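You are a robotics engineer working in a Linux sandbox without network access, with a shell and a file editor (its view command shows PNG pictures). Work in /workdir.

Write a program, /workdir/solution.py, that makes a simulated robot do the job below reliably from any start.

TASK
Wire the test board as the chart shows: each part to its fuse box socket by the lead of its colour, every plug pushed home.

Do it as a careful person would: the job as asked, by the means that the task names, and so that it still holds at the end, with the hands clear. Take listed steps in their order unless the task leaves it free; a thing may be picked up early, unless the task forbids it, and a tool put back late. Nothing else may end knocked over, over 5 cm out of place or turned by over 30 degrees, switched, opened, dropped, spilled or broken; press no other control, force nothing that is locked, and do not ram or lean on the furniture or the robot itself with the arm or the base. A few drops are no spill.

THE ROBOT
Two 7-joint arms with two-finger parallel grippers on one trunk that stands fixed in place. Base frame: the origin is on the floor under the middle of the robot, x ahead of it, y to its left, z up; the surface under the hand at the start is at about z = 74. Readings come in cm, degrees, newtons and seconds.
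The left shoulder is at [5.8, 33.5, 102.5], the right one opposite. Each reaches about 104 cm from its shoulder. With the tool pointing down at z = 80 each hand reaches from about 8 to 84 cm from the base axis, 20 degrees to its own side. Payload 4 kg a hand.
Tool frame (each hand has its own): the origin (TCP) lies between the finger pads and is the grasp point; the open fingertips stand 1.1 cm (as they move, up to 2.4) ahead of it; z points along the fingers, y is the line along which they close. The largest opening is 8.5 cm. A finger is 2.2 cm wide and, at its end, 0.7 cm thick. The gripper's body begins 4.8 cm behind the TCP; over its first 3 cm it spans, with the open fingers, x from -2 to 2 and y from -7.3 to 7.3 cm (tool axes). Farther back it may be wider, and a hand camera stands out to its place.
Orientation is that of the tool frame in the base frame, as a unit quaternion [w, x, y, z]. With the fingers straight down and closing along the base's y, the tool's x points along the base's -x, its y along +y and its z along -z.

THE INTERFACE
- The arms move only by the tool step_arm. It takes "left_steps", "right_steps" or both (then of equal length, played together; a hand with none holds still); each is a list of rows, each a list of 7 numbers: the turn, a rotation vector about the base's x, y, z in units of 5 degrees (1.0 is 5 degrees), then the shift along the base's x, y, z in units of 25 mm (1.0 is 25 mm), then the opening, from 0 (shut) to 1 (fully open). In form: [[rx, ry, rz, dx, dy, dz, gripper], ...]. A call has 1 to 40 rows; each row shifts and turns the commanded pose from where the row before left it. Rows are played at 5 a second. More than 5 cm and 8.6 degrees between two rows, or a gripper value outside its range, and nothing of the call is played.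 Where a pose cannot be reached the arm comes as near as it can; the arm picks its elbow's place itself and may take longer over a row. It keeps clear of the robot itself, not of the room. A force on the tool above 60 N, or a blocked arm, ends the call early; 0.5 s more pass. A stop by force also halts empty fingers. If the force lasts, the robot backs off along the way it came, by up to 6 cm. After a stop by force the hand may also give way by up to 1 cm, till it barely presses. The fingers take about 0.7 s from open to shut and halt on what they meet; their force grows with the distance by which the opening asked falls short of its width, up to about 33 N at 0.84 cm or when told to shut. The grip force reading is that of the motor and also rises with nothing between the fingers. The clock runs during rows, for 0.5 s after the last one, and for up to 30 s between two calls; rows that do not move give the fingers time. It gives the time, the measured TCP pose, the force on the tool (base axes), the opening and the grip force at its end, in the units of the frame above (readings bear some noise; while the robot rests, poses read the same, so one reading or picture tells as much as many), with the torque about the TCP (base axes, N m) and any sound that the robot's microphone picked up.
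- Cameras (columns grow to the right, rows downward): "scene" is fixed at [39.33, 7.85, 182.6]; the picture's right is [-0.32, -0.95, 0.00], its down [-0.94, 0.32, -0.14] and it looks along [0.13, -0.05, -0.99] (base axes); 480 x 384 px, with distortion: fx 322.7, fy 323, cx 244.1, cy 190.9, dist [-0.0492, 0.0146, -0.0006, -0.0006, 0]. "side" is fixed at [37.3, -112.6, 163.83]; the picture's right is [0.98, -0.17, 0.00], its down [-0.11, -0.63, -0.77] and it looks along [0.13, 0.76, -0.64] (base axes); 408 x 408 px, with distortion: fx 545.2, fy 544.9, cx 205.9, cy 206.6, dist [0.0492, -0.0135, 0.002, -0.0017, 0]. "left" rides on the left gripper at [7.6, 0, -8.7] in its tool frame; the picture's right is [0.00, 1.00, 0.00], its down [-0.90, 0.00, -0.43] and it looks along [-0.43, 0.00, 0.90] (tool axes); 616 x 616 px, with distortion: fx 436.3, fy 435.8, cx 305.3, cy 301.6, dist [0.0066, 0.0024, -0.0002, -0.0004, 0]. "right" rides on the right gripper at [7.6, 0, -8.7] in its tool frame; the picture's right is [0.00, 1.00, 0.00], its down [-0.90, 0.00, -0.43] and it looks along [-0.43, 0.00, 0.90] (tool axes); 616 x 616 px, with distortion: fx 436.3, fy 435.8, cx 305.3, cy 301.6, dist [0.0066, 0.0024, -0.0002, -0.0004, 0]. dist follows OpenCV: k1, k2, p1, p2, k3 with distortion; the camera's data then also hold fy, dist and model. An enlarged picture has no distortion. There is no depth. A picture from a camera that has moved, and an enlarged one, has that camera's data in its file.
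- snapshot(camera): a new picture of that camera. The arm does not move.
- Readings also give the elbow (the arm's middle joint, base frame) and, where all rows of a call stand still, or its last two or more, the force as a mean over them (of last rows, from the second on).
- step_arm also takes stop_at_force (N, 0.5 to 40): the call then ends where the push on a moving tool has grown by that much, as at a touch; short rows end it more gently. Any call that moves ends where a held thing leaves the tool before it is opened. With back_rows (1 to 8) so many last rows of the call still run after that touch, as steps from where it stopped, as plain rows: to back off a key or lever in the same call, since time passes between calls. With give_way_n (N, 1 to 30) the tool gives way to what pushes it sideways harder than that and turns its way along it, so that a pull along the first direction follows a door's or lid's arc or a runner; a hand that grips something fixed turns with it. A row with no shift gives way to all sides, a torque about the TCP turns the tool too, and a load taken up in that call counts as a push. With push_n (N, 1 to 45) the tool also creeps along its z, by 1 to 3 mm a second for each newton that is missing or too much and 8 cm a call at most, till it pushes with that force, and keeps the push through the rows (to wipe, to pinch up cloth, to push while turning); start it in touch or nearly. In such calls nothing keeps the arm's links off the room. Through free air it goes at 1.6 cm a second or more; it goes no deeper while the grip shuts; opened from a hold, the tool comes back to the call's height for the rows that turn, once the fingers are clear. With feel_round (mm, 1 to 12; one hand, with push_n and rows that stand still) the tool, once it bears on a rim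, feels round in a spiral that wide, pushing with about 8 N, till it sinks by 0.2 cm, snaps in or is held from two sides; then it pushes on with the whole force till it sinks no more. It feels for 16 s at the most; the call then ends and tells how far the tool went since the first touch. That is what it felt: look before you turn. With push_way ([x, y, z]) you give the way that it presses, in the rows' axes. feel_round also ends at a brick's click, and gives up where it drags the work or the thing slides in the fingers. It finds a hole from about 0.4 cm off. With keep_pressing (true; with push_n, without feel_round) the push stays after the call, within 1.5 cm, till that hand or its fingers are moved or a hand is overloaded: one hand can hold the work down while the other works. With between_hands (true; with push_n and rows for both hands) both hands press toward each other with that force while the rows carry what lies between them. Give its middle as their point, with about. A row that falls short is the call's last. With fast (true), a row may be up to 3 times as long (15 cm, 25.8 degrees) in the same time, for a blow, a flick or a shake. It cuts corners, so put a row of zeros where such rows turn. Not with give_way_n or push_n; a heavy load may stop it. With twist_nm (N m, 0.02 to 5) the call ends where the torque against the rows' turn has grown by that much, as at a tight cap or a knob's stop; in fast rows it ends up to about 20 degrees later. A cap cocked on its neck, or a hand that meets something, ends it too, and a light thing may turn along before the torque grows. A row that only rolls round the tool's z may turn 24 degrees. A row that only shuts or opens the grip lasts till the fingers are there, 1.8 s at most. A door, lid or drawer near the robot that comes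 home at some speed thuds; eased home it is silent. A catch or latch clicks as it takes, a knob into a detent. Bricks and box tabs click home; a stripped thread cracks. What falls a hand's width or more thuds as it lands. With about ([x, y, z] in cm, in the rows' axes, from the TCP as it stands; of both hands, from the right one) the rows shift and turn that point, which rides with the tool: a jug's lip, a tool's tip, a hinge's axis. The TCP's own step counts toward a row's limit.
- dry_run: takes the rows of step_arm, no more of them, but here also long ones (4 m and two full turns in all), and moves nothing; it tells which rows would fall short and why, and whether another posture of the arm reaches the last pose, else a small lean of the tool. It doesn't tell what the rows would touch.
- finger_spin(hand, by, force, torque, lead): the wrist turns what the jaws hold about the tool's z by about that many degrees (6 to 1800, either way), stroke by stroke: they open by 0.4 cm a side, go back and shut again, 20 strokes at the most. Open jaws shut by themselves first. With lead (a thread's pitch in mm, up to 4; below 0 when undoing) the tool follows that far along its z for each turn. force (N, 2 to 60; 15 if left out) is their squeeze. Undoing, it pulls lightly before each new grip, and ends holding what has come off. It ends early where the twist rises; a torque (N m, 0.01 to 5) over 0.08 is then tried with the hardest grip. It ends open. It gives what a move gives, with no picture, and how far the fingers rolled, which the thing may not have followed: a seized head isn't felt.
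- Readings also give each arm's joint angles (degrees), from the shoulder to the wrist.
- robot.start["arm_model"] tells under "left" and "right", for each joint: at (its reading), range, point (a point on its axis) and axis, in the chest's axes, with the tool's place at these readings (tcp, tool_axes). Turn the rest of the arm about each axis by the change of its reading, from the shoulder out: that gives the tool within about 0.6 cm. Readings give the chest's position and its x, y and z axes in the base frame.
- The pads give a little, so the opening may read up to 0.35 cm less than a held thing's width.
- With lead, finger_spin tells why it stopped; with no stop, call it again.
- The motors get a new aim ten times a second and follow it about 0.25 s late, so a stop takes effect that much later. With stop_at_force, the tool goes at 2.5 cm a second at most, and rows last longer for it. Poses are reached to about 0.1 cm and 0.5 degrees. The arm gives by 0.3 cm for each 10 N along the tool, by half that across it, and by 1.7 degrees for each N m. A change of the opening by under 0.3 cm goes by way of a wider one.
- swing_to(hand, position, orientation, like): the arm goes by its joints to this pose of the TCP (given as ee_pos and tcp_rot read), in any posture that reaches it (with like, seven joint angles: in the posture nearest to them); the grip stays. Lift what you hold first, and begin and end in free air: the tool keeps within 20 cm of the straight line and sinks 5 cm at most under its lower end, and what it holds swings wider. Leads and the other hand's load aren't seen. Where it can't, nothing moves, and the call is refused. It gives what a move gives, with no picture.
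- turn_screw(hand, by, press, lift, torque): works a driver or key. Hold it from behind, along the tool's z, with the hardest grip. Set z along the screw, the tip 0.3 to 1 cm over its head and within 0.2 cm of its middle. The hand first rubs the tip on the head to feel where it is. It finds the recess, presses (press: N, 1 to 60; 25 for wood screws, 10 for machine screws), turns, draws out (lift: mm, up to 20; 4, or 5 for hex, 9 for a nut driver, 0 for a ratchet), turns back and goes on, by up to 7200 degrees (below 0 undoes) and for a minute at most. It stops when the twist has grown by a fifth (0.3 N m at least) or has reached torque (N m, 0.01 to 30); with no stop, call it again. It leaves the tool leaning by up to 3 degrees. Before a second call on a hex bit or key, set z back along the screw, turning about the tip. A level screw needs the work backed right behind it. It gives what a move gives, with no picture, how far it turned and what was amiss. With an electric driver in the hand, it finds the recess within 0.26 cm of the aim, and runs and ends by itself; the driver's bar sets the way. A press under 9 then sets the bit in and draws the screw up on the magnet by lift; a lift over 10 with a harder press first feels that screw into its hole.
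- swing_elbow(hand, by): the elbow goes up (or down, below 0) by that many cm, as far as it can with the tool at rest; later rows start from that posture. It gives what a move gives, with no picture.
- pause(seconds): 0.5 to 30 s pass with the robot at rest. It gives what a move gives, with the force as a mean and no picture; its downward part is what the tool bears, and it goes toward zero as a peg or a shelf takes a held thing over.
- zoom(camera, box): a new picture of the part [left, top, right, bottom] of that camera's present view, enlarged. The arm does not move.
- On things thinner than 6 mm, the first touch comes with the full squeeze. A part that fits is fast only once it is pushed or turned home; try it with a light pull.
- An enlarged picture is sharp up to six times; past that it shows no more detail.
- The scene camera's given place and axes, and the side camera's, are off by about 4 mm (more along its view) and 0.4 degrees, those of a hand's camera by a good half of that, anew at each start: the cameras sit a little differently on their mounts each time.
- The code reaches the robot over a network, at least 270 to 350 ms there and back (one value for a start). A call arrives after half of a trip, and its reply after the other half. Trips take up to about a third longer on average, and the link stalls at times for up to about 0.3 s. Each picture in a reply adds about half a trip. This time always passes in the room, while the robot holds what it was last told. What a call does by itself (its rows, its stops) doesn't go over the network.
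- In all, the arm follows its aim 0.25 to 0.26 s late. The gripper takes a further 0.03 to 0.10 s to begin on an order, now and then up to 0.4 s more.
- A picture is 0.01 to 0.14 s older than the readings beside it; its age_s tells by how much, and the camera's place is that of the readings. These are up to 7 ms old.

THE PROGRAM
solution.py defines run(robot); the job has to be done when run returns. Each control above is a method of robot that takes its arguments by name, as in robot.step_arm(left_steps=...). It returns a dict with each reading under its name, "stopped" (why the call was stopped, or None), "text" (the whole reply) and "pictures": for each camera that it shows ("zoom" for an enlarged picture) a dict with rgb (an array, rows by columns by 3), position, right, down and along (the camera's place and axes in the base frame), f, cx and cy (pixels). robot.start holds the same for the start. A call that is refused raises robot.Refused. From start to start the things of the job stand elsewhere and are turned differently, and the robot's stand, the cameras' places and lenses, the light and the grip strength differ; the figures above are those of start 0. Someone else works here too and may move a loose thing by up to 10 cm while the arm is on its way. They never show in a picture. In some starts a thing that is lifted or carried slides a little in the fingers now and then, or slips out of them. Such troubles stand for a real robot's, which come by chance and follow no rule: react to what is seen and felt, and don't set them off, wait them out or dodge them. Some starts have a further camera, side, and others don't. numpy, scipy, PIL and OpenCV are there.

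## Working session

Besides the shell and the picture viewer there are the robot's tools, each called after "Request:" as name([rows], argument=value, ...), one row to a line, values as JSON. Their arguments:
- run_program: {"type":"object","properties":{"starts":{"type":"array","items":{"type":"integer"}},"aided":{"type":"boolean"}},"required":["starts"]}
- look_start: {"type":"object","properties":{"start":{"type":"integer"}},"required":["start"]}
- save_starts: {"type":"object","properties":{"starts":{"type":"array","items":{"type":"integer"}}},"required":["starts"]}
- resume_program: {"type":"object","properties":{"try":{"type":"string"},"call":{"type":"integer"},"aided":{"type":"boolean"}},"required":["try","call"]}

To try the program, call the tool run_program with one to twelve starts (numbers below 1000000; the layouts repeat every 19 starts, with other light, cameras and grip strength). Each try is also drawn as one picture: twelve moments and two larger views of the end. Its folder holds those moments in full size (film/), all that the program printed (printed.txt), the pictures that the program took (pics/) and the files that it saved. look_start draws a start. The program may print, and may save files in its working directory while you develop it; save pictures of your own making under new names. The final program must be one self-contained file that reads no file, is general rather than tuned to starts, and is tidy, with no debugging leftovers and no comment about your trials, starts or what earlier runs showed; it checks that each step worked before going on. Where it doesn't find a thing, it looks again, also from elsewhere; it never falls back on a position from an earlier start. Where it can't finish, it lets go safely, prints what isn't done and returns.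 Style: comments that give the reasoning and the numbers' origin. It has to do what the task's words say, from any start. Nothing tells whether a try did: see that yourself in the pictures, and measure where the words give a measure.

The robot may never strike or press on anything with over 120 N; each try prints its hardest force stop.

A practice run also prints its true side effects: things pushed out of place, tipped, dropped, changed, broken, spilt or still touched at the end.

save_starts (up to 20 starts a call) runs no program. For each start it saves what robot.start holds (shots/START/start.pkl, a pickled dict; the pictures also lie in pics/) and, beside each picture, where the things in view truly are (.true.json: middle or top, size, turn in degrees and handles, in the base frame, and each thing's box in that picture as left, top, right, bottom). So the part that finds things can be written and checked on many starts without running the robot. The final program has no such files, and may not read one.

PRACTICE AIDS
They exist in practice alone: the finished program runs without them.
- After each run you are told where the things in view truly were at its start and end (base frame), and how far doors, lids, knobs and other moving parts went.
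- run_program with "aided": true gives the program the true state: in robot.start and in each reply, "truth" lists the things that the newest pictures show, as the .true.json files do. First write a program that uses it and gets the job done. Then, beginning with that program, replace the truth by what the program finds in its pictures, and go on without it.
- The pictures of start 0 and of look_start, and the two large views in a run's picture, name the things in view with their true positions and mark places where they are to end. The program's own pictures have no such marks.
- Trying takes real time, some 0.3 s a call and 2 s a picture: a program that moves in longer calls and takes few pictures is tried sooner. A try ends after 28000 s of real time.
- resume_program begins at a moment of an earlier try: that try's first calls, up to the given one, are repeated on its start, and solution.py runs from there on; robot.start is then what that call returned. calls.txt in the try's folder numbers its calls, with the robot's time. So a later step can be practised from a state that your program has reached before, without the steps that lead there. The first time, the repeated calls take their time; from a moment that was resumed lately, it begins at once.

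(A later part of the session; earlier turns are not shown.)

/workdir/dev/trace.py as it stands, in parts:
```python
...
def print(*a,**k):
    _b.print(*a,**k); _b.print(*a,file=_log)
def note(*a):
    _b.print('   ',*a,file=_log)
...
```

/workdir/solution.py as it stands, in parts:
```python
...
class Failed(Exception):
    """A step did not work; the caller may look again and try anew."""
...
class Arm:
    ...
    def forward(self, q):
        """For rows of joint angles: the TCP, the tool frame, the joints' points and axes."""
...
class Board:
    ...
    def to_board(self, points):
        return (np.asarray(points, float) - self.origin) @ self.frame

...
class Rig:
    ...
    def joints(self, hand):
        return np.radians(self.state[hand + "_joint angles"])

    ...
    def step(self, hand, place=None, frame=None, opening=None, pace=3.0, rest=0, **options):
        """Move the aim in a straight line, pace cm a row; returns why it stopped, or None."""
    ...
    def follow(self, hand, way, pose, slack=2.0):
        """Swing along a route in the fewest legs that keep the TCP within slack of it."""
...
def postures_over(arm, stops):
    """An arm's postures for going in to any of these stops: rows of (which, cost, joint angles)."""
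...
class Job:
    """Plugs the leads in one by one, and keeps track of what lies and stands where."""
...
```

View /workdir/runs/023_start2030/film.png

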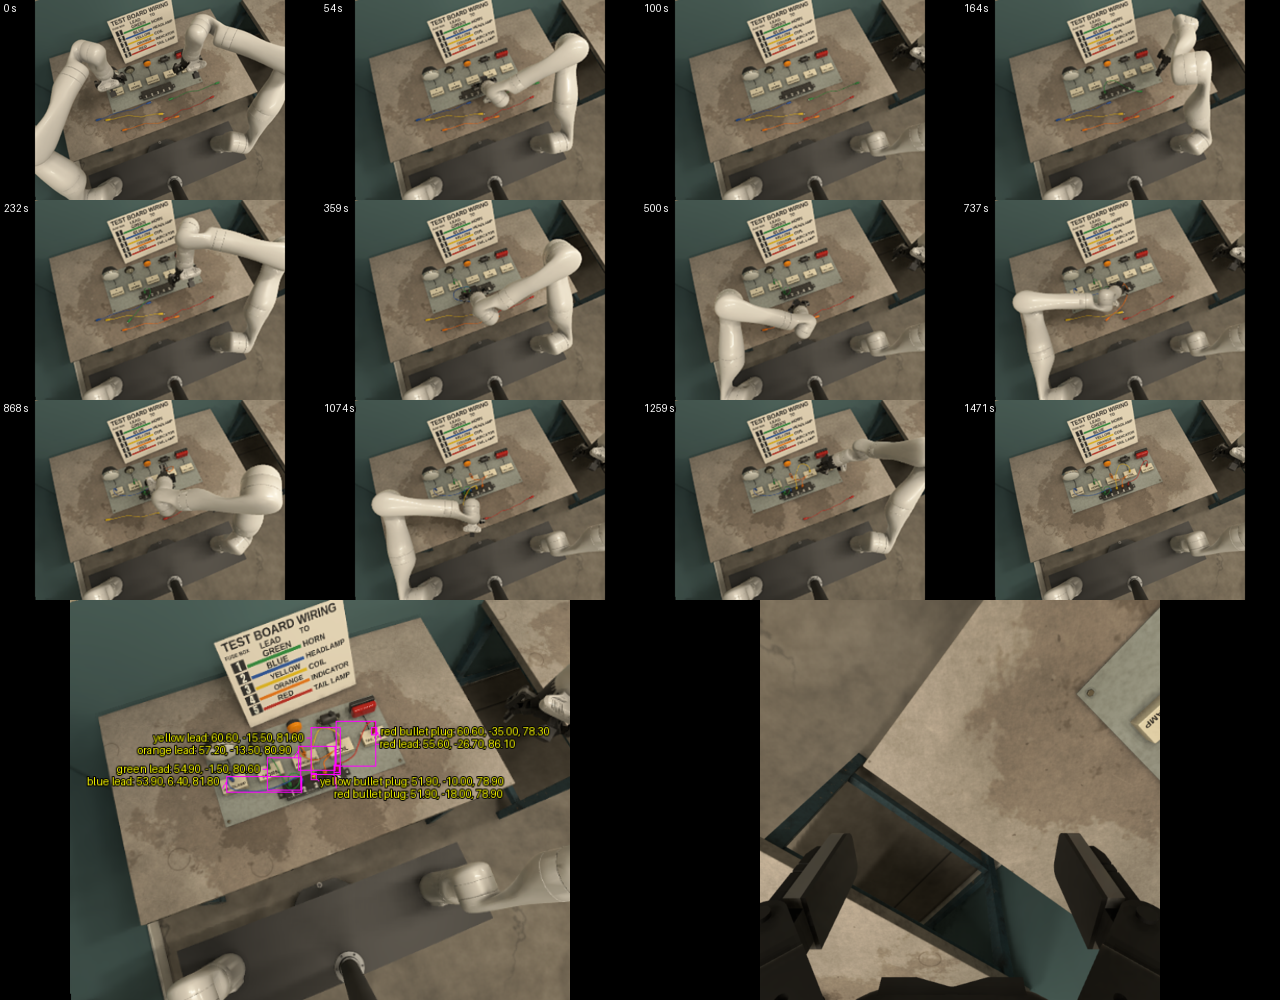

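```bash
cd /workdir; for r in 018_start8 019_start988; do echo == $r; cat runs/$r/printed.txt | cut -c1-200; done; cat dev/trace.py | head -60; cat dev/e6.py; cat dev/build.sh
```

```text
== 018_start8
board at [51.91 -4.97 74.06], turned -0.0 degrees; sockets fit to 0.13 px
wiring in the order orange, yellow, red, green, blue
orange lead: the hand has no room at the plug
yellow lead: the hand has no room at the plug
yellow lead: the hand has no room at the plug
yellow lead: a move was stopped: stopped in row 4 (left hand): the held thing left the tool; the commanded pose is now the measured one
red lead: a cable lies too close to the plug
green lead: the plug did not snap home
green lead: no arm has room to take the plug
all five leads are wired
== 019_start988
board at [61.9  -4.99 74.01], turned 0.1 degrees; sockets fit to 0.11 px
wiring in the order orange, green, yellow, blue, red
orange lead: the plug is no longer where it was seen
CRASH PicklingError("Can't pickle <class '<run_path>.Job'>: import of module '<run_path>' failed")


# dev only: log of calls
import pickle as _pickle, time as _time, builtins as _b
_call=Rig.call
_log=open('trace.txt','a',buffering=1)
def print(*a,**k):
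    _b.print(*a,**k); _b.print(*a,file=_log)
def note(*a):
    _b.print('   ',*a,file=_log)
np.set_printoptions(precision=2, suppress=True, linewidth=200)
def _logged(self,name,**kw):
    try: r=_call(self,name,**kw)
    except Exception as e:
        note('   REFUSED',name,e); raise
    self.ncall=getattr(self,'ncall',0)+1
    h=kw.get('hand') or next((k[:-6] for k in kw if k.endswith('_steps')),None)
    s=''
    if name=='pause': s=f"L {r.get('left_mean force')} R {r.get('right_mean force')}"
    if h: s=f"{h[0].upper()} {r[h+'_ee_pos']} J {np.round(r[h+'_joint angles']).astype(int).tolist()} w {r[h+'_grip_width']} F {r.get(h+'_mean force',r[h+'_ft_force'])}"
    if name=='swing_to': s+=' dJ %.0f'%np.abs(np.array(kw['like'])-r[h+'_joint angles']).max()
    if name in('snapshot','zoom'):
        self.npic=getattr(self,'npic',0)+1
        if r.get('truth'): self.truth=r['truth']
        _pickle.dump(dict(cam=kw['camera'],state={k:v for k,v in self.state.items() if k not in('pictures','text','arm_model')},pic=list(r['pictures'].values())[0],truth=r.get('truth')),open(f'p{self.ncall:03d}.pkl','wb'))
    note(f"   #{self.ncall} t={self.state['t']} {name[:5]} {kw.get('camera','')} {s} {(r.get('stopped') or '')[:70]} {r.get('heard','')} {' '.join(k for k in r if 'reach' in k)}")
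    return r
Rig.call=_logged
def checkpoint(job,*what):
    rig=job.rig; robot=rig.robot; rig.robot=None
    def plain(o):
        if isinstance(o,View): return ('@View',{**o.__dict__,'_colours':None})
        if isinstance(o,(Plug,Board,Arm,Rig,Job)): return ('@'+type(o).__name__,plain(o.__dict__))
        if isinstance(o,dict): return {k:plain(v) for k,v in o.items()}
        if isinstance(o,list): return [plain(v) for v in o]
        if type(o) is tuple: return tuple(plain(v) for v in o)
        if callable(o): return o.__name__
        return o
    st=rig.state; rig.state={k:v for k,v in st.items() if k not in('pictures',)}
    try: _pickle.dump((plain(job),dict(robot.start),what),open(f'ck{rig.ncall:03d}.pkl','wb'))
    except Exception as e: note('no checkpoint',e)
    rig.robot=robot; rig.state=st
    note('== checkpoint',rig.ncall,*what)
def restore(robot,path):
    def build(o):
        if isinstance(o,tuple) and len(o)==2 and isinstance(o[0],str) and o[0][:1]=='@':
            c=globals()[o[0][1:]]; x=c.__new__(c); x.__dict__=build(o[1]); return x
        if isinstance(o,dict): return {k:build(v) for k,v in o.items()}
        if isinstance(o,list): return [build(v) for v in o]
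        return o
    j,start,what=_pickle.load(open(path,'rb')); job=build(j); job.board=job.rig.board
    job.rig.state={**job.rig.state,**robot.start}; robot.start=start; job.rig.robot=robot
    return job,what
def truth_of(job,colour,plug=None):
    rig=job.rig; tr=rig.state.get('truth')
    if not tr: return ''
    tr=tr['things'] if isinstance(tr,dict) else tr
    ts=[t for t in tr if t['name']==colour+' bullet plug']
    if not ts: return 'no truth'
    pose=rig.pose(job.hand); mine=plug or job.held.carried(*pose)
import traceback
_run=run
def run(robot):
    try: _run(robot)
    except Exception as e:
        note(traceback.format_exc()); print('CRASH',repr(e)[:200])
#!/bin/bash
# usage: build.sh [extra dev files...]
cd /workdir; cat src/*.py "$@" > solution.py; python3 -m py_compile solution.py
```

```bash
cd /workdir; cp solution.py /workdir/dev/solution_run023.py; cat > dev/e8.py <<'EOF'
# dev only: lets the plug fall at random points of some carries, to try the recovery
import traceback
_run=run; _carry=Job.carry
def _faulty(self, errand):
    self.ncarry=getattr(self,'ncarry',0)+1
    if self.ncarry not in DROPS: return _carry(self, errand)
    rig, hand, stops = self.rig, self.hand, errand.stops(self.held)
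    plan = self.plan(hand, rig.joints(hand), errand, stops, postures_over(rig.arms[hand], stops))
    if plan is None: raise Failed("there is no clear way for the plug")
    way=plan[0]; k=DROPS[self.ncarry]
    tcp,tool=rig.arms[hand].forward(way[k:k+1])[:2]
    rig.follow(hand, way[:k+1], (tcp[0],tool[0]))
    rig.step(hand, opening=4.5, rest=6); rig.step(hand, opening=0, rest=2)
    raise Failed("TEST DROP at %s"%self.board.to_board(tcp[0]).round())
Job.carry=_faulty
DROPS={}
def run(robot):
    rng=np.random.default_rng(int(abs(sum(robot.start['left_ee_pos'])*1000+robot.start['right_ee_pos'][0]*777)))
    for lo,hi in ((1,5),(6,10),(11,14)): DROPS[int(rng.integers(lo,hi+1))]=int(rng.integers(6,33))
    try: _run(robot)
    except Exception as e:
        note(traceback.format_exc()); print('CRASH',repr(e)[:200])
EOF
dev/build.sh dev/trace.py dev/e8.py; tail -3 solution.py
```

```text
    try: _run(robot)
    except Exception as e:
        note(traceback.format_exc()); print('CRASH',repr(e)[:200])
```

Request:
run_program(starts=[3049,3052,3053,3054,3055,3057], aided=true)

```text
start 3049: the program ran to its end; ended at 1419 s after 684 calls; force stops 0; side effects: none; picture: runs/024_start3049/film.png
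truly, at the start (base frame, cm): blue lead middle [37.2, 22.7, 74.3]; blue bullet plug middle [36.4, 39.9, 74.6], turned -178.0 degrees; blue bullet plug middle [38.2, 5.6, 74.6], turned 4.0 degrees; green lead middle [45.3, -28.4, 74.3]; green bullet plug middle [43.1, -11.4, 74.6], turned 8.0 degrees; green bullet plug middle [47.4, -45.5, 74.6], turned -173.0 degrees; orange lead middle [33.5, 13.5, 74.3]; orange bullet plug middle [34.4, 30.6, 74.6], turned 177.0 degrees; orange bullet plug middle [32.8, -3.7, 74.6], turned -2.0 degrees; yellow lead middle [45.3, 27.2, 74.3]; yellow bullet plug middle [47.6, 44.3, 74.6], turned 172.0 degrees; yellow bullet plug middle [43.1, 10.2, 74.6], turned -7.0 degrees; red lead middle [36.6, -18.3, 74.3]; red bullet plug middle [40.4, -1.6, 74.6], turned -12.0 degrees; red bullet plug middle [32.7, -35.0, 74.6], turned 166.0 degrees; wiring chart middle [86.3, -6.4, 87.3], turned -90.0 degrees
truly, at the end (base frame, cm): blue lead middle [57.5, 14.9, 85.1]; blue bullet plug middle [60.5, 25.0, 78.3], turned 11.0 degrees; blue bullet plug middle [51.9, 4.0, 78.9], turned -177.0 degrees; green lead middle [56.2, 15.0, 82.2]; green bullet plug middle [51.9, 8.0, 78.9], turned 80.0 degrees; green bullet plug middle [60.5, 12.5, 78.3], turned -164.0 degrees; orange lead middle [59.9, -5.0, 81.9]; orange bullet plug middle [60.5, 0.0, 78.3], turned 64.0 degrees; orange bullet plug middle [51.9, -4.0, 78.9], turned 96.0 degrees; yellow lead middle [58.6, -8.1, 81.0]; yellow bullet plug middle [60.5, -12.5, 78.3], turned 3.0 degrees; yellow bullet plug middle [51.9, 0.0, 78.9], turned -166.0 degrees; red lead middle [58.8, -14.8, 85.3]; red bullet plug middle [51.9, -8.0, 78.9], turned 121.0 degrees; red bullet plug middle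 [60.5, -25.0, 78.3], turned 165.0 degrees
board at [51.91 -0.01 74.02], turned -0.0 degrees; sockets fit to 0.10 px
wiring in the order orange, green, yellow, blue, red
orange lead: the hand has no room at the plug
green lead: TEST DROP at [-9. -4. 10.]
green lead: the hand has no room at the plug
green lead: TEST DROP at [ 2. 10. 26.]
yellow lead: no arm has room to take the plug
yellow lead: TEST DROP at [-11.  -0.   9.]
yellow lead: the hand has no room at the plug
yellow lead: the fingers have no room at the plug
yellow lead: the hand has no room at the plug
all five leads are wired

start 3052: the program ran to its end; ended at 1821 s after 882 calls; force stops 0; side effects: none; picture: runs/024_start3052/film.png
truly, at the start (base frame, cm): blue lead middle [39.2, 8.6, 74.3]; blue bullet plug middle [39.9, 25.7, 74.6], turned -13.0 degrees; blue bullet plug middle [40.9, -8.5, 74.6], turned -176.0 degrees; green lead middle [55.9, -23.8, 74.3]; green bullet plug middle [56.2, -6.6, 74.6], turned -1.0 degrees; green bullet plug middle [55.9, -41.0, 74.6], turned 179.0 degrees; orange lead middle [42.8, 21.0, 74.3]; orange bullet plug middle [42.5, 38.1, 74.6], turned 178.0 degrees; orange bullet plug middle [41.6, 3.9, 74.6], turned -12.0 degrees; yellow lead middle [52.8, 19.7, 74.3]; yellow bullet plug middle [52.9, 36.8, 74.6], turned 179.0 degrees; yellow bullet plug middle [52.8, 2.5, 74.6], turned 1.0 degrees; red lead middle [48.5, -20.4, 74.3]; red bullet plug middle [49.1, -3.2, 74.6], turned -2.0 degrees; red bullet plug middle [47.7, -37.6, 74.6], turned 177.0 degrees
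truly, at the end (base frame, cm): blue lead middle [68.4, 9.7, 83.5]; blue bullet plug middle [70.5, 20.1, 78.3], turned 138.0 degrees; blue bullet plug middle [61.9, -1.0, 78.9], turned 175.0 degrees; green lead middle [65.7, 5.4, 81.3]; green bullet plug middle [61.9, 3.0, 79.0], turned 118.0 degrees; green bullet plug middle [70.5, 7.5, 78.3], turned 167.0 degrees; orange lead middle [58.0, -8.1, 76.8]; orange bullet plug middle [55.3, 6.3, 74.8], turned -34.0 degrees; orange bullet plug middle [62.7, -16.9, 75.9], turned 112.0 degrees; yellow lead middle [66.0, -8.5, 84.3]; yellow bullet plug middle [70.5, -17.5, 78.3], turned 133.0 degrees; yellow bullet plug middle [61.9, -5.0, 78.9], turned 152.0 degrees; red lead middle [68.4, -20.3, 79.5]; red bullet plug middle [61.9, -13.0, 78.9], turned 75.0 degrees; red bullet plug middle [70.5, -30.0, 78.3], turned -62.0 degrees
board at [61.91 -4.97 74.04], turned 0.0 degrees; sockets fit to 0.07 px
wiring in the order orange, green, yellow, blue, red
orange lead: TEST DROP at [-11.  -2.   9.]
orange lead: the hand has no room at the plug
orange lead: the plug is no longer where it was seen
orange lead: the plug is no longer where it was seen
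orange lead: no arm has room to take the plug
orange lead: the hand has no room at the plug
green lead: the hand has no room at the plug
green lead: the fingers have no room at the plug
green lead: TEST DROP at [-14. -40.  11.]
green lead: the hand has no room at the plug
green lead: the fingers have no room at the plug
green lead: TEST DROP at [ -9. -10.  10.]
green lead: the hand has no room at the plug
green lead: the fingers have no room at the plug
green lead: there is no clear way for the plug
green lead: there is no clear way for the plug
orange lead: the hand has no room at the plug
orange lead: the fingers have no room at the plug
orange lead: no arm has room to take the plug
orange lead: the hand has no room at the plug
orange lead: the hand has no room at the plug
orange lead: the fingers have no room at the plug
orange lead: no arm has room to take the plug
orange lead: the hand has no room at the plug
orange lead: the hand has no room at the plug
orange lead: the fingers have no room at the plug
orange lead: no arm has room to take the plug
orange lead: the hand has no room at the plug
not wired: orange

start 3053: the program ran to its end; ended at 2677 s after 1315 calls; force stops 0; side effects: none; picture: runs/024_start3053/film.png
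truly, at the start (base frame, cm): blue lead middle [38.6, 36.8, 74.3]; blue bullet plug middle [39.0, 54.0, 74.6], turned 178.0 degrees; blue bullet plug middle [38.4, 19.7, 74.6], turned 0.0 degrees; green lead middle [35.0, -4.0, 74.3]; green bullet plug middle [37.6, 13.0, 74.6], turned -8.0 degrees; green bullet plug middle [32.3, -21.0, 74.6], turned 171.0 degrees; orange lead middle [32.8, 26.3, 74.3]; orange bullet plug middle [34.4, 43.4, 74.6], turned 174.0 degrees; orange bullet plug middle [31.3, 9.2, 74.6], turned -4.0 degrees; yellow lead middle [43.8, 28.4, 74.3]; yellow bullet plug middle [45.1, 45.5, 74.6], turned 175.0 degrees; yellow bullet plug middle [42.6, 11.2, 74.6], turned -4.0 degrees; red lead middle [43.6, -18.4, 74.3]; red bullet plug middle [38.8, -1.9, 74.6], turned 17.0 degrees; red bullet plug middle [48.3, -34.9, 74.6], turned -165.0 degrees
truly, at the end (base frame, cm): blue lead middle [55.2, 25.3, 80.5]; blue bullet plug middle [60.5, 35.1, 78.3], turned -85.0 degrees; blue bullet plug middle [51.9, 14.0, 78.9], turned 50.0 degrees; green lead middle [57.3, 19.6, 80.9]; green bullet plug middle [51.9, 18.1, 78.9], turned -161.0 degrees; green bullet plug middle [60.5, 22.5, 78.3], turned 109.0 degrees; orange lead middle [60.1, 4.6, 82.2]; orange bullet plug middle [60.5, 10.0, 78.3], turned 13.0 degrees; orange bullet plug middle [51.9, 6.0, 78.9], turned 101.0 degrees; yellow lead middle [46.4, 10.8, 76.9]; yellow bullet plug middle [52.6, 23.4, 76.4], turned -113.0 degrees; yellow bullet plug middle [39.8, -4.0, 74.7], turned 151.0 degrees; red lead middle [60.1, -5.2, 82.8]; red bullet plug middle [51.9, 2.0, 78.9], turned 92.0 degrees; red bullet plug middle [60.6, -15.0, 78.3], turned 90.0 degrees
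board at [51.89 10.04 74.01], turned 0.1 degrees; sockets fit to 0.16 px
wiring in the order orange, yellow, red, green, blue
orange lead: the hand has no room at the plug
yellow lead: TEST DROP at [-9.  3. 10.]
yellow lead: the hand has no room at the plug
yellow lead: the fingers have no room at the plug
yellow lead: TEST DROP at [ 3. -6. 26.]
yellow lead: the hand has no room at the plug
yellow lead: the fingers have no room at the plug
yellow lead: a cable lies too close to the plug
yellow lead: a cable lies too close to the plug
yellow lead: the fingers met something beside the plug
yellow lead: TEST DROP at [-11.  27.  11.]
yellow lead: a cable lies too close to the plug
yellow lead: a cable lies too close to the plug
green lead: no arm has room to take the plug
green lead: no arm has room to take the plug
green lead: no arm has room to take the plug
yellow lead: the hand has no room at the plug
yellow lead: the fingers have no room at the plug
yellow lead: no arm has room to take the plug
yellow lead: the hand has no room at the plug
yellow lead: the plug is no longer where it was seen
yellow lead: the plug is no longer where it was seen
yellow lead: the hand has no room at the plug
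yellow lead: the plug is no longer where it was seen
yellow lead: the plug is no longer where it was seen
yellow lead: there is no clear way for the plug
yellow lead: the hand has no room at the plug
yellow lead: the plug is no longer where it was seen
yellow lead: the plug is no longer where it was seen
yellow lead: no arm has room to take the plug
yellow lead: the hand has no room at the plug
yellow lead: the hand has no room at the plug
yellow lead: the plug is no longer where it was seen
yellow lead: the plug is no longer where it was seen
yellow lead: no arm has room to take the plug
yellow lead: the hand has no room at the plug
yellow lead: the hand has no room at the plug
yellow lead: the plug is no longer where it was seen
yellow lead: the plug is no longer where it was seen
yellow lead: no arm has room to take the plug
yellow lead: the hand has no room at the plug
not wired: yellow

start 3054: the program ran to its end; ended at 1374 s after 662 calls; force stops 0; side effects: none; picture: runs/024_start3054/film.png
truly, at the start (base frame, cm): blue lead middle [51.2, 30.4, 74.3]; blue bullet plug middle [53.8, 47.3, 74.6], turned 171.0 degrees; blue bullet plug middle [48.6, 13.4, 74.6], turned -8.0 degrees; green lead middle [41.7, -21.3, 74.3]; green bullet plug middle [36.8, -4.8, 74.6], turned 16.0 degrees; green bullet plug middle [47.1, -37.6, 74.6], turned -164.0 degrees; orange lead middle [36.9, 21.5, 74.3]; orange bullet plug middle [35.4, 38.6, 74.6], turned -176.0 degrees; orange bullet plug middle [38.4, 4.4, 74.6], turned 6.0 degrees; yellow lead middle [46.9, 22.7, 74.3]; yellow bullet plug middle [49.6, 39.7, 74.6], turned 171.0 degrees; yellow bullet plug middle [44.3, 5.7, 74.6], turned -8.0 degrees; red lead middle [42.7, -20.7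, 74.4]; red bullet plug middle [45.0, -3.8, 74.6], turned 174.0 degrees; red bullet plug middle [41.1, -37.7, 74.6], turned 0.0 degrees
truly, at the end (base frame, cm): blue lead middle [62.6, 14.8, 85.2]; blue bullet plug middle [65.5, 25.1, 78.3], turned -11.0 degrees; blue bullet plug middle [56.9, 4.0, 78.9], turned -176.0 degrees; green lead middle [57.6, 9.6, 80.5]; green bullet plug middle [56.9, 8.0, 78.9], turned 29.0 degrees; green bullet plug middle [65.5, 12.5, 78.4], turned 62.0 degrees; orange lead middle [65.5, -4.0, 82.1]; orange bullet plug middle [65.5, 0.0, 78.3], turned 61.0 degrees; orange bullet plug middle [56.9, -4.0, 78.9], turned 161.0 degrees; yellow lead middle [58.6, -6.1, 80.1]; yellow bullet plug middle [65.5, -12.5, 78.3], turned 17.0 degrees; yellow bullet plug middle [56.9, 0.1, 78.9], turned 100.0 degrees; red lead middle [63.3, -15.7, 79.8]; red bullet plug middle [56.9, -7.9, 79.0], turned 85.0 degrees; red bullet plug middle [65.6, -25.0, 78.3], turned -122.0 degrees
board at [56.87  0.01 74.08], turned 0.1 degrees; sockets fit to 0.07 px
wiring in the order orange, yellow, red, green, blue
yellow lead: TEST DROP at [-4.  1. 23.]
yellow lead: the hand has no room at the plug
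red lead: TEST DROP at [-12.  -6.  10.]
red lead: no arm has room to take the plug
green lead: a cable lies too close to the plug
green lead: TEST DROP at [-10.  32.  11.]
all five leads are wired

start 3055: the program ran to its end; ended at 1403 s after 662 calls; force stops 0; side effects: none; picture: runs/024_start3055/film.png
truly, at the start (base frame, cm): blue lead middle [36.2, 14.2, 74.3]; blue bullet plug middle [39.9, 31.0, 74.6], turned 167.0 degrees; blue bullet plug middle [32.6, -2.5, 74.6], turned -12.0 degrees; green lead middle [44.9, -19.2, 74.3]; green bullet plug middle [43.1, -2.2, 74.7], turned 8.0 degrees; green bullet plug middle [47.0, -36.3, 74.7], turned -178.0 degrees; orange lead middle [40.7, 22.6, 74.3]; orange bullet plug middle [46.6, 38.8, 74.6], turned 160.0 degrees; orange bullet plug middle [35.0, 6.4, 74.6], turned -19.0 degrees; yellow lead middle [40.9, 27.2, 74.4]; yellow bullet plug middle [40.5, 44.4, 74.6], turned -179.0 degrees; yellow bullet plug middle [41.7, 10.1, 74.6], turned 1.0 degrees; red lead middle [41.7, -28.0, 74.3]; red bullet plug middle [46.8, -11.6, 75.0], turned -11.0 degrees; red bullet plug middle [37.4, -44.7, 74.7], turned 164.0 degrees; wiring chart middle [88.4, -3.4, 87.3], turned -87.0 degrees
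truly, at the end (base frame, cm): blue lead middle [57.7, 14.6, 85.2]; blue bullet plug middle [60.5, 25.0, 78.3], turned 4.0 degrees; blue bullet plug middle [51.9, 4.0, 78.9], turned 179.0 degrees; green lead middle [60.5, 9.7, 80.6]; green bullet plug middle [51.9, 8.0, 78.9], turned 51.0 degrees; green bullet plug middle [60.5, 12.4, 78.4], turned 28.0 degrees; orange lead middle [60.7, -4.4, 83.2]; orange bullet plug middle [60.5, 0.0, 78.3], turned -18.0 degrees; orange bullet plug middle [52.0, -4.0, 78.9], turned -169.0 degrees; yellow lead middle [60.4, -4.9, 81.6]; yellow bullet plug middle [60.6, -12.5, 78.4], turned -43.0 degrees; yellow bullet plug middle [51.9, 0.0, 78.9], turned 77.0 degrees; red lead middle [58.5, -14.7, 85.6]; red bullet plug middle [51.9, -8.0, 78.9], turned 93.0 degrees; red bullet plug middle [60.5, -25.0, 78.3], turned -167.0 degrees
board at [51.89  0.01 74.02], turned 0.1 degrees; sockets fit to 0.09 px
wiring in the order yellow, orange, red, green, blue
yellow lead: TEST DROP at [-10.   9.  10.]
yellow lead: the hand has no room at the plug
yellow lead: a cable lies too close to the plug
orange lead: a cable lies too close to the plug
orange lead: the hand has no room at the plug
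orange lead: TEST DROP at [-16.   5.  11.]
orange lead: the hand has no room at the plug
red lead: the hand has no room at the plug
red lead: TEST DROP at [-12.   7.  11.]
green lead: the hand has no room at the plug
all five leads are wired

start 3057: the program ran to its end; ended at 1725 s after 847 calls; force stops 0; side effects: none; picture: runs/024_start3057/film.png
truly, at the start (base frame, cm): blue lead middle [60.8, 7.4, 74.3]; blue bullet plug middle [60.4, 24.6, 74.6], turned -176.0 degrees; blue bullet plug middle [61.3, -9.7, 74.6], turned 2.0 degrees; green lead middle [57.4, -27.0, 74.3]; green bullet plug middle [56.3, -9.8, 74.6], turned 4.0 degrees; green bullet plug middle [58.4, -44.1, 74.6], turned -177.0 degrees; orange lead middle [49.9, 18.4, 74.3]; orange bullet plug middle [50.7, 35.6, 74.6], turned 177.0 degrees; orange bullet plug middle [49.1, 1.3, 74.6], turned -2.0 degrees; yellow lead middle [60.5, 20.6, 74.3]; yellow bullet plug middle [62.6, 37.6, 74.6], turned 172.0 degrees; yellow bullet plug middle [58.6, 3.5, 74.6], turned -6.0 degrees; red lead middle [47.8, -24.7, 74.3]; red bullet plug middle [49.3, -7.6, 74.6], turned -5.0 degrees; red bullet plug middle [46.2, -41.8, 74.6], turned 174.0 degrees
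truly, at the end (base frame, cm): blue lead middle [73.4, 9.7, 83.6]; blue bullet plug middle [75.5, 20.1, 78.3], turned 151.0 degrees; blue bullet plug middle [66.9, -1.0, 78.9], turned 168.0 degrees; green lead middle [69.2, 4.7, 80.3]; green bullet plug middle [66.9, 3.0, 78.9], turned 83.0 degrees; green bullet plug middle [75.6, 7.5, 78.4], turned 138.0 degrees; orange lead middle [69.7, -8.2, 81.9]; orange bullet plug middle [66.9, -9.0, 78.9], turned 4.0 degrees; orange bullet plug middle [75.6, -4.9, 78.4], turned 157.0 degrees; yellow lead middle [74.4, -12.5, 80.8]; yellow bullet plug middle [75.5, -17.5, 78.3], turned 76.0 degrees; yellow bullet plug middle [66.9, -5.0, 78.9], turned -172.0 degrees; red lead middle [73.6, -20.9, 86.0]; red bullet plug middle [67.0, -13.0, 78.9], turned 1.0 degrees; red bullet plug middle [75.5, -30.0, 78.3], turned 159.0 degrees
board at [66.92 -5.03 74.04], turned 0.1 degrees; sockets fit to 0.15 px
wiring in the order green, blue, orange, yellow, red
green lead: TEST DROP at [-10.   6.   9.]
green lead: the hand has no room at the plug
green lead: the plug is no longer where it was seen
green lead: the plug is no longer where it was seen
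green lead: the hand has no room at the plug
green lead: a cable lies too close to the plug
blue lead: the hand has no room at the plug
blue lead: the fingers have no room at the plug
blue lead: a cable lies too close to the plug
blue lead: TEST DROP at [-10.   5.  11.]
orange lead: TEST DROP at [-12.  -1.   9.]
orange lead: the hand has no room at the plug
yellow lead: no arm has room to take the plug
all five leads are wired
```

```bash
cd /workdir; cat dev/brief.sh; cat dev/show.py; grep -n -v '^ *#' runs/024_start3052/trace.txt | cut -c1-170 | sed -n 1,45p
```

```text
#!/bin/bash
# brief.sh run [maxlines]: the key notes of a trace
grep -v "^ *#" /workdir/runs/$1/trace.txt | grep -v -E "^ *(in hand|spots|cable 0.0[0-3]|socket|reach:|refused)" | sed -E 's/TRUE-mine.*//; s/== checkpoint/ck/; s/ lead:/:/; s/stopped in row.*force on the tool changed.*/FORCE/; s/over floor/h/; s/agreement/a/; s/reach (left|right) ([0-9.]+).*/\1 \2/; s/^ +//; s/ +/ /g; s/the hand has no room at the plug/NOROOM/; s/no arm has room to take the plug/NOARM/' | cut -c1-90 | awk '/^ck/{printf "\n"} {printf "%s | ", $0}' | head -${2:-40}; echo
import sys,re,pickle,cv2,numpy as np
# usage: show.py out size ncol run[:n,n..] ...   (no numbers: the SHOW pictures)
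out,size,ncol=sys.argv[1],int(sys.argv[2]),int(sys.argv[3]); ims=[]
for a in sys.argv[4:]:
    run,_,ns=a.partition(':')
    tr=open(f'/workdir/runs/{run}/trace.txt').read()
    ns=[int(n) for n in ns.split(',')] if ns and ns!='last' else [int(n) for n in re.findall(r'SHOW (\d+)',tr)][-1 if ns else 0:]
    for n in ns:
        im=pickle.load(open(f'/workdir/runs/{run}/p{n:03d}.pkl','rb'))['pic']['rgb'][...,::-1]
        if ':' not in a or a.endswith('last'): im=im[60:480]
        im=cv2.resize(im,(size,size*im.shape[0]//im.shape[1]),interpolation=cv2.INTER_AREA).copy(); cv2.putText(im,f'{run[4:]} {n}',(3,14),0,.5,(0,255,255)); ims.append(im)
h=max(i.shape[0] for i in ims); ims=[np.pad(i,((0,h-i.shape[0]),(0,0),(0,0))) for i in ims]
ims+=[ims[0]*0]*(-len(ims)%ncol)
cv2.imwrite(out,np.vstack([np.hstack(ims[i:i+ncol]) for i in range(0,len(ims),ncol)]))
22:board at [61.91 -4.97 74.04], turned 0.0 degrees; sockets fit to 0.07 px
36:wiring in the order orange, green, yellow, blue, red
37:    == checkpoint 34 orange
38:    reach left 1.31 [-34.  69. -63. 111.   5.  29.  92.]
45:    plug [-20.28   9.     0.65] [-0.22 -0.98 -0.  ] over floor 0.65 agreement 1.03 TRUE-mine [-0.01 -0.05 -0.09] tilt 90 mine 90
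52:    in hand 0.05 0.84 TRUE-mine [0.02 0.   0.08] tilt 90 mine 90
58:orange lead: TEST DROP at [-11.  -2.   9.]
63:    == checkpoint 55 orange
68:orange lead: the hand has no room at the plug
71:    spots [(1.7, array([-17.78, -12.06])), (1.8, array([-20.27, -11.71])), (1.7, array([-18.62, -20.02]))]
73:    reach right 2.65 [ -4.  58. -59.  79.  50.  72. -55.]
76:orange lead: the plug is no longer where it was seen
81:    == checkpoint 68 orange
84:    spots [(2.0, array([-17.84, -12.09])), (2.1, array([-20.33, -11.73])), (1.4, array([-18.69, -20.04]))]
85:    reach right 2.32 [  3.  51. -42.  79.  35.  64. -45.]
88:orange lead: the plug is no longer where it was seen
93:    == checkpoint 76 orange
96:    spots [(3.3, array([-19.43, -46.97])), (6.0, array([-16.48, -47.82])), (10.5, array([-21.84,  44.34]))]
97:    reach right 8.22 [ 35.  70. -61.  44.  55.  86.  57.]
104:    plug [-14.02  23.67   0.65] [-0.62  0.78 -0.  ] over floor 0.65 agreement 0.93 TRUE-mine [-0.04  0.05  0.01] tilt 90 mine 90
119:    == checkpoint 98 orange
130:orange lead: no arm has room to take the plug
133:    spots [(2.3, array([-17.92, -11.63])), (2.5, array([-20.44, -11.63])), (3.2, array([-17.5 ,   0.36]))]
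134:    reach right 2.53 [-24.  58. -71.  94.  58.  72. -29.]
141:    plug [ -9.   -17.25   0.65] [ 0.85  0.52 -0.  ] over floor 0.65 agreement 0.92 TRUE-mine [ 0.11 -0.01  0.01] tilt 90 mine 90
154:    == checkpoint 128 orange
161:    reach right 2.0 [-34.  46. -22. 126. 109. -41. -17.]
162:       REFUSED swing_to swing_to was refused: it found no way there; nothing moved
163:    refused 0 15 [  -6.   44.  -54.   63. -153.  -96.  -41.] [-19.  45. -39.  93. -30. -70. -30.] [ 82.63 -42.6  119.28]
165:       REFUSED swing_to swing_to was refused: it found no way there; nothing moved
166:    refused 7 21 [-12.  44. -47.  77. -95. -84. -36.] [-24.  45. -33. 105.  19. -60. -25.] [ 80.28 -27.33 114.1 ]
175:    plug [-17.86 -11.76   0.65] [0.21 0.98 0.  ] over floor 0.65 agreement 1.07 TRUE-mine [ 0.02 -0.02  0.01] tilt 90 mine 90
182:    in hand 0.05 0.83 TRUE-mine [-0.05  0.07  0.04] tilt 90 mine 90
187:    in hand 0.05 0.82 TRUE-mine [ 0.01 -0.01 -0.02] tilt 1 mine 0
191:    cable 0.00 
193:    tip [-0.03 -0.12 -0.04]
202:    == checkpoint 165 orange
205:    spots [(2.1, array([-18.05,  16.08])), (3.1, array([-18.76,  11.76])), (3.3, array([-19.41,  14.77]))]
206:    reach right 4.2 [-39.  61. -82. 106.  64.  75.  13.]
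216:    plug [-13.79 -25.29   0.86] [-0.27 -0.94 -0.18] over floor 0.86 agreement 0.94 TRUE-mine [-0.02  0.04  0.11] tilt 80 mine 80
230:    == checkpoint 189 orange
239:orange lead: the hand has no room at the plug
242:    spots [(4.6, array([-18.05,  16.08])), (5.5, array([-19.41,  14.77])), (5.6, array([-18.76,  11.76]))]
245:    reach left 5.0 [ -6.  58. -72.  96.  58.  72. 125.]
252:    plug [-15.23  13.27   0.65] [-0.91  0.42 -0.  ] over floor 0.65 agreement 0.94 TRUE-mine [-0.11 -0.02  0.01] tilt 90 mine 90
```

```bash
cd /workdir; dev/brief.sh 024_start3052 60 | grep -E 'orange' | cut -c1-330; sed -n 63,88p runs/024_start3052/trace.txt | grep snaps | cut -c1-60; echo; dev/brief.sh 024_start3053 80 | grep yellow | cut -c1-330
```

```text
board at [61.91 -4.97 74.04], turned 0.0 degrees; sockets fit to 0.07 px | wiring in the order orange, green, yellow, blue, red | 
ck 34 orange | left 1.31 | plug [-20.28 9. 0.65] [-0.22 -0.98 -0. ] h 0.65 a 1.03  | orange: TEST DROP at [-11. -2. 9.] | 
ck 55 orange | orange: NOROOM | right 2.65 | orange: the plug is no longer where it was seen | 
ck 68 orange | right 2.32 | orange: the plug is no longer where it was seen | 
ck 76 orange | right 8.22 | plug [-14.02 23.67 0.65] [-0.62 0.78 -0. ] h 0.65 a 0.93  | 
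ck 98 orange | orange: NOARM | right 2.53 | plug [ -9. -17.25 0.65] [ 0.85 0.52 -0. ] h 0.65 a 0.92  | 
ck 128 orange | right 2.0 | REFUSED swing_to swing_to was refused: it found no way there; nothing moved | REFUSED swing_to swing_to was refused: it found no way there; nothing moved | plug [-17.86 -11.76 0.65] [0.21 0.98 0. ] h 0.65 a 1.07  | tip [-0.03 -0.12 -0.04] | 
ck 165 orange | right 4.2 | plug [-13.79 -25.29 0.86] [-0.27 -0.94 -0.18] h 0.86 a 0.94  | 
ck 189 orange | orange: NOROOM | left 5.0 | plug [-15.23 13.27 0.65] [-0.91 0.42 -0. ] h 0.65 a 0.94  | 
ck 219 orange | left 5.01 | plug [-15.29 13.17 0.65] [-0.92 0.4 0. ] h 0.65 a 0.94  | 
ck 239 orange | left 3.24 | SHOW 263 | 
ck 769 orange | orange: NOROOM | orange: the fingers have no room at the plug | orange: NOARM | orange: NOROOM | 
ck 804 orange | orange: NOROOM | orange: the fingers have no room at the plug | orange: NOARM | orange: NOROOM | 
ck 839 orange | orange: NOROOM | orange: the fingers have no room at the plug | orange: NOARM | orange: NOROOM | 
ck 847 end | SHOW 851 | not wired: orange | 
       #57 t=135.3 snaps left    
       #59 t=138.8 snaps left    
       #64 t=162.8 snaps right    
       #70 t=179.8 snaps right    
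       #72 t=195.0 snaps right    

board at [51.89 10.04 74.01], turned 0.1 degrees; sockets fit to 0.16 px | wiring in the order orange, yellow, red, green, blue | 
ck 121 yellow | left 2.83 | plug [-9.33 1.26 0.65] [-0.08 -1. 0. ] h 0.65 a 1.02  | yellow: TEST DROP at [-9. 3. 10.] | 
ck 142 yellow | yellow: NOROOM | yellow: the fingers have no room at the plug | left 8.51 | plug [-6.92 32.23 0.65] [-0.17 0.98 0. ] h 0.65 a 0.98  | 
ck 169 yellow | left 3.69 | plug [-7.6 12.5 0.65] [ 0.33 -0.94 -0. ] h 0.65 a 1.03  | REFUSED swing_to swing_to was refused: it found no way there; nothing moved | tip [ 0.03 -0.01 -0.09] | 
ck 203 yellow | left 2.31 | plug [-8. 20.04 0.65] [-0.73 0.68 -0. ] h 0.65 a 0.98  | 
ck 229 yellow | left 1.46 | plug [-21.1 -5.77 0.65] [-0.88 -0.47 0. ] h 0.65 a 1.00  | yellow: TEST DROP at [ 3. -6. 26.] | 
ck 252 yellow | yellow: NOROOM | yellow: the fingers have no room at the plug | left 9.06 | SHOW 282 | 
ck 296 yellow | right 10.47 | plug [-12.98 -16.09 0.65] [ 0.54 -0.84 -0. ] h 0.65 a 1.05  | yellow: a cable lies too close to the plug | right 5.5 | REFUSED swing_to swing_to was refused: it found no way there; nothing moved | plug [-12.84 -16.01 0.66] [ 0.54 -0.84 0.01] h 0.66 a 0.96  | 
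ck 332 yellow | left 6.7 | plug [-17.42 4.43 0.65] [0.72 0.7 0. ] h 0.65 a 1.06  | yellow: a cable lies too close to the plug | left 6.77 | left 6.78 | left 6.8 | plug [-17.51 4.43 0.65] [0.72 0.69 0. ] h 0.65 a 0.90  | yellow: the fingers met something beside the plug | left 9.98 | plug [-14.24 -24.64 0.66] [ 0.37 -0.93 0.01] h
ck 376 yellow | left 2.84 | plug [-17.91 5.3 0.85] [-0.67 -0.72 -0.17] h 0.85 a 0.99  | yellow: a cable lies too close to the plug | left 10.46 | plug [-17.83 5.3 0.89] [-0.66 -0.72 -0.21] h 0.89 a 0.97  | 
ck 413 yellow | left 3.41 | plug [-14.54 16.01 0.72] [ 0.39 0.92 -0.06] h 0.72 a 1.06  | yellow: a cable lies too close to the plug | left 7.81 | plug [-14.69 16.02 0.69] [ 0.39 0.92 -0.03] h 0.69 a 0.97  | 
ck 939 yellow | yellow: NOROOM | yellow: the fingers have no room at the plug | yellow: NOARM | right 5.35 | plug [-17.77 5.98 0.65] [-0.62 0.78 0. ] h 0.65 a 1.06  | tip [-0.13 0. -0.09] | 
ck 976 yellow | yellow: NOROOM | left 7.17 | REFUSED swing_to swing_to was refused: it found no way there; nothing moved | yellow: the plug is no longer where it was seen | 
ck 995 yellow | left 9.16 | yellow: the plug is no longer where it was seen | 
ck 1010 yellow | yellow: NOROOM | left 9.53 | yellow: the plug is no longer where it was seen | 
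ck 1025 yellow | left 9.53 | yellow: the plug is no longer where it was seen | 
ck 1037 yellow | left 10.62 | yellow: there is no clear way for the plug | REFUSED swing_to swing_to was refused: it found no way there; nothing moved | REFUSED swing_to swing_to was refused: it found no way there; nothing moved | REFUSED swing_to swing_to was refused: it found no way there; nothing moved | SHOW 1067 | 
ck 1081 yellow | yellow: NOROOM | left 9.56 | yellow: the plug is no longer where it was seen | 
ck 1098 yellow | left 9.54 | yellow: the plug is no longer where it was seen | 
ck 1118 yellow | yellow: NOARM | yellow: NOROOM | 
ck 1161 yellow | yellow: NOROOM | left 10.07 | yellow: the plug is no longer where it was seen | 
ck 1170 yellow | left 9.53 | yellow: the plug is no longer where it was seen | 
ck 1190 yellow | yellow: NOARM | yellow: NOROOM | 
ck 1233 yellow | yellow: NOROOM | left 10.11 | yellow: the plug is no longer where it was seen | 
ck 1242 yellow | left 9.52 | yellow: the plug is no longer where it was seen | 
ck 1262 yellow | yellow: NOARM | yellow: NOROOM | 
ck 1278 end | SHOW 1280 | not wired: yellow | 
```

```bash
cd /workdir; for r in 024_start3052 024_start3053; do grep -E 'snaps' runs/$r/trace.txt | awk '{printf "%s%s ", $1, substr($4,1,1)}' | tr -d '#' | fold -w 400 | head -3; echo; done; sed -n '/checkpoint 239 orange/,/checkpoint 2[6-9]/p' runs/024_start3052/trace.txt | cut -c1-150 | head -40
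```

```text
3s 5l 7l 9l 11l 15r 17r 19r 21r 24r 26r 28r 30r 34l 36l 38l 40l 57l 59l 64r 70r 72r 78r 80r 82r 84r 100r 102r 105l 108r 112r 114r 116r 131r 134r 139r 141r 143r 167r 172r 174r 176r 192r 195r 197r 203l 205l 207l 221l 223l 225l 227l 241l 263l 273l 277r 285r 287r 289r 303r 305r 311r 313r 315r 329r 333r 335r 337r 352r 354r 362r 364r 366r 380r 382r 384r 386r 388r 402r 404r 408r 410r 412r 436r 445l 447l 
449l 465r 467r 469r 471r 473r 475r 506l 508l 510l 537l 539l 541l 543l 557l 563r 565r 567r 599l 601l 603l 630l 635r 637r 639r 667r 669r 671r 708r 712r 714r 716r 742r 754l 758r 761r 763r 765r 769l 779l 789l 793r 796r 798r 800r 804l 814l 824l 828r 831r 833r 835r 839l 851l 861l 865r 868r 870r 872r 876l 
3s 5l 7l 9l 11l 18r 20r 22r 24r 27r 29r 31r 34l 36l 40l 42l 44l 70l 74l 76l 78l 92l 94l 96l 98l 125l 127l 129l 147l 153l 155l 157l 171l 173l 177l 179l 181l 206l 212l 214l 216l 231l 233l 235l 237l 254l 282l 292l 295l 298l 304r 306r 308r 316r 318r 320r 334r 337l 339l 341l 345l 347l 349l 358l 360l 362l 378l 380l 385l 387l 389l 397l 399l 401l 415l 419l 421l 423l 430l 432l 434l 452r 454r 456r 481r 486l
 488l 490l 521r 523r 525r 552r 558l 560l 562l 578l 588l 591l 594l 597r 600l 609l 611l 613l 628l 632l 637l 639l 641l 668l 674l 676l 678l 694l 704l 707l 710l 712l 721l 723l 725l 743l 747l 751r 753r 755r 781l 785l 787l 789l 804l 806l 813l 815l 817l 845l 847l 849l 877l 883l 885l 887l 914l 924l 927l 932l 934l 936l 939r 949r 951r 953r 981l 983l 991l 999l 1001l 1006l 1015l 1017l 1021l 1029l 1031l 1033l 1
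041l 1043l 1067l 1077l 1080l 1083l 1085l 1087l 1094l 1102l 1104l 1107r 1110l 1114l 1122l 1124l 1127r 1130l 1136l 1146l 1149l 1154l 1156l 1158l 1161r 1166l 1174l 1176l 1179r 1182l 1186l 1194l 1196l 1199r 1202l 1208l 1218l 1221l 1226l 1228l 1230l 1233r 1238l 1246l 1248l 1251r 1254l 1258l 1266l 1268l 1271r 1274l 1280l 1290l 1293l 1298l 1300l 1302l 1305r 
    == checkpoint 239 orange
       #240 t=576.6 swing  L [52.45, 6.02, 102.02] J [11, 46, -42, 52, 21, 98, 137] w 8.5 F [-0.6, 0.4, -0.2] dJ 0   
       #241 t=576.6 snaps left    
    spots [(1.8, array([-20.7 , -10.81])), (1.8, array([-17.97, -11.39])), (2.1, array([-21.67, -14.69]))]
    reach left 3.24 [  9.  37. -13.  88. 146. -40.  80.]
       #242 t=589.1 swing  L [80.92, -1.31, 109.72] J [9, 40, -24, 77, 107, 4, 98] w 8.5 F [0.8, 0.2, 0.4] dJ 2   
       #243 t=592.3 swing  L [59.2, 1.02, 92.99] J [10, 37, -11, 88, 145, -41, 81] w 8.5 F [0.8, -0.5, 0.6] dJ 2   
       #244 t=593.9 step_  L [59.2, 1.0, 93.01] J [10, 37, -11, 88, 145, -41, 81] w 2.65 F [0.07, 0.18, 0.03]   
       #245 t=595.9 step_  L [61.23, -6.32, 82.3] J [17, 51, -12, 82, 142, -30, 83] w 2.65 F [0.4, -0.2, -0.6]   
       #246 t=597.7 step_  L [61.44, -7.32, 80.81] J [18, 53, -12, 81, 142, -29, 83] w 2.65 F [-0.3, -0.1, 0.6]   
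       #247 t=599.3 step_  L [61.45, -7.3, 80.84] J [18, 53, -12, 81, 142, -29, 83] w 1.28 F [0.1, -0.18, 0.39]   
       #248 t=600.9 step_  L [61.46, -7.33, 82.83] J [19, 51, -10, 81, 142, -31, 81] w 1.28 F [-0.1, -1.1, -0.3]  pop 
       #249 t=602.3 step_  L [61.39, -7.3, 87.75] J [20, 47, -9, 79, 145, -36, 76] w 1.28 F [-0.3, 0.5, -0.3]   
       #250 t=605.0 swing  L [61.91, -8.91, 115.3] J [11, 27, -18, 79, 136, -36, 46] w 1.28 F [0.1, 0.0, 0.3] dJ 2   
       #251 t=607.3 swing  L [54.35, 12.81, 114.1] J [-14, 4, -21, 106, 131, -39, 19] w 1.28 F [0.3, -0.2, -0.5] dJ 3   
       #252 t=608.9 swing  L [51.01, 22.58, 113.12] J [-28, -5, -20, 115, 129, -40, 7] w 1.28 F [-0.3, 0.3, 0.3] dJ 1   
       #253 t=611.7 swing  L [47.54, 4.39, 98.91] J [-12, 22, -30, 115, 122, -34, -20] w 1.28 F [-0.8, -0.5, -0.6] dJ 1   
       #254 t=614.3 swing  L [44.77, -11.87, 86.49] J [7, 51, -28, 102, 114, -33, -41] w 1.28 F [0.0, -0.5, -0.2] dJ 1   
       #255 t=615.5 swing  L [44.27, -14.58, 84.46] J [9, 56, -31, 98, 115, -31, -46] w 1.28 F [-1.0, 0.1, -0.3] dJ 1   
       #256 t=617.3 step_  L [44.29, -14.53, 77.94] J [8, 65, -33, 98, 111, -26, -35] w 1.28 F [0.0, -0.1, -0.3]   
       #257 t=618.9 step_  L [44.28, -14.55, 76.54] J [7, 67, -33, 97, 110, -26, -33] w 1.28 F [-0.3, -0.2, 0.7]   
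       #258 t=620.3 step_  L [44.3, -14.56, 76.52] J [7, 67, -33, 97, 110, -26, -33] w 2.66 F [-0.13, 0.31, 0.06]   
       #259 t=621.6 step_  L [44.3, -14.53, 79.59] J [8, 62, -33, 98, 112, -27, -38] w 2.66 F [0.1, 0.4, 0.6]   
       #260 t=623.4 step_  L [44.33, -14.62, 94.13] J [11, 43, -27, 97, 120, -39, -61] w 2.66 F [0.7, -0.7, 0.8]   
       #261 t=625.0 step_  L [44.33, -14.62, 94.08] J [11, 43, -27, 97, 120, -39, -61] w 8.56 F [-0.07, -0.06, -0.27]   
       #262 t=634.5 swing  L [54.18, -5.0, 96.19] J [16, 48, -63, 87, 78, 73, 84] w 8.56 F [-0.6, -0.7, -1.2] dJ 4   
       #263 t=634.5 snaps left    
    SHOW 263
       #264 t=634.5 zoom left    
    socket 0 rise 1.15 agreement 0.00
       #265 t=634.5 zoom left    
    socket 6 rise 1.15 agreement 0.00
       #266 t=634.5 zoom left    
    socket 1 rise 1.15 agreement 0.00
       #267 t=634.5 zoom left    
    socket 2 rise 1.15 agreement 0.00
       #268 t=634.5 zoom left    
    socket 8 rise 1.15 agreement 0.00
       #269 t=634.5 zoom left    
    socket 3 rise 1.15 agreement 0.00
```

```bash
cd /workdir; python3 dev/show.py v/d1.png 400 3 024_start3052:57,64,241,273,769,851 ; python3 dev/show.py v/d2.png 400 3 024_start3053:981,991,1006,1083,1110,1280
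```

```text
(no output)
```

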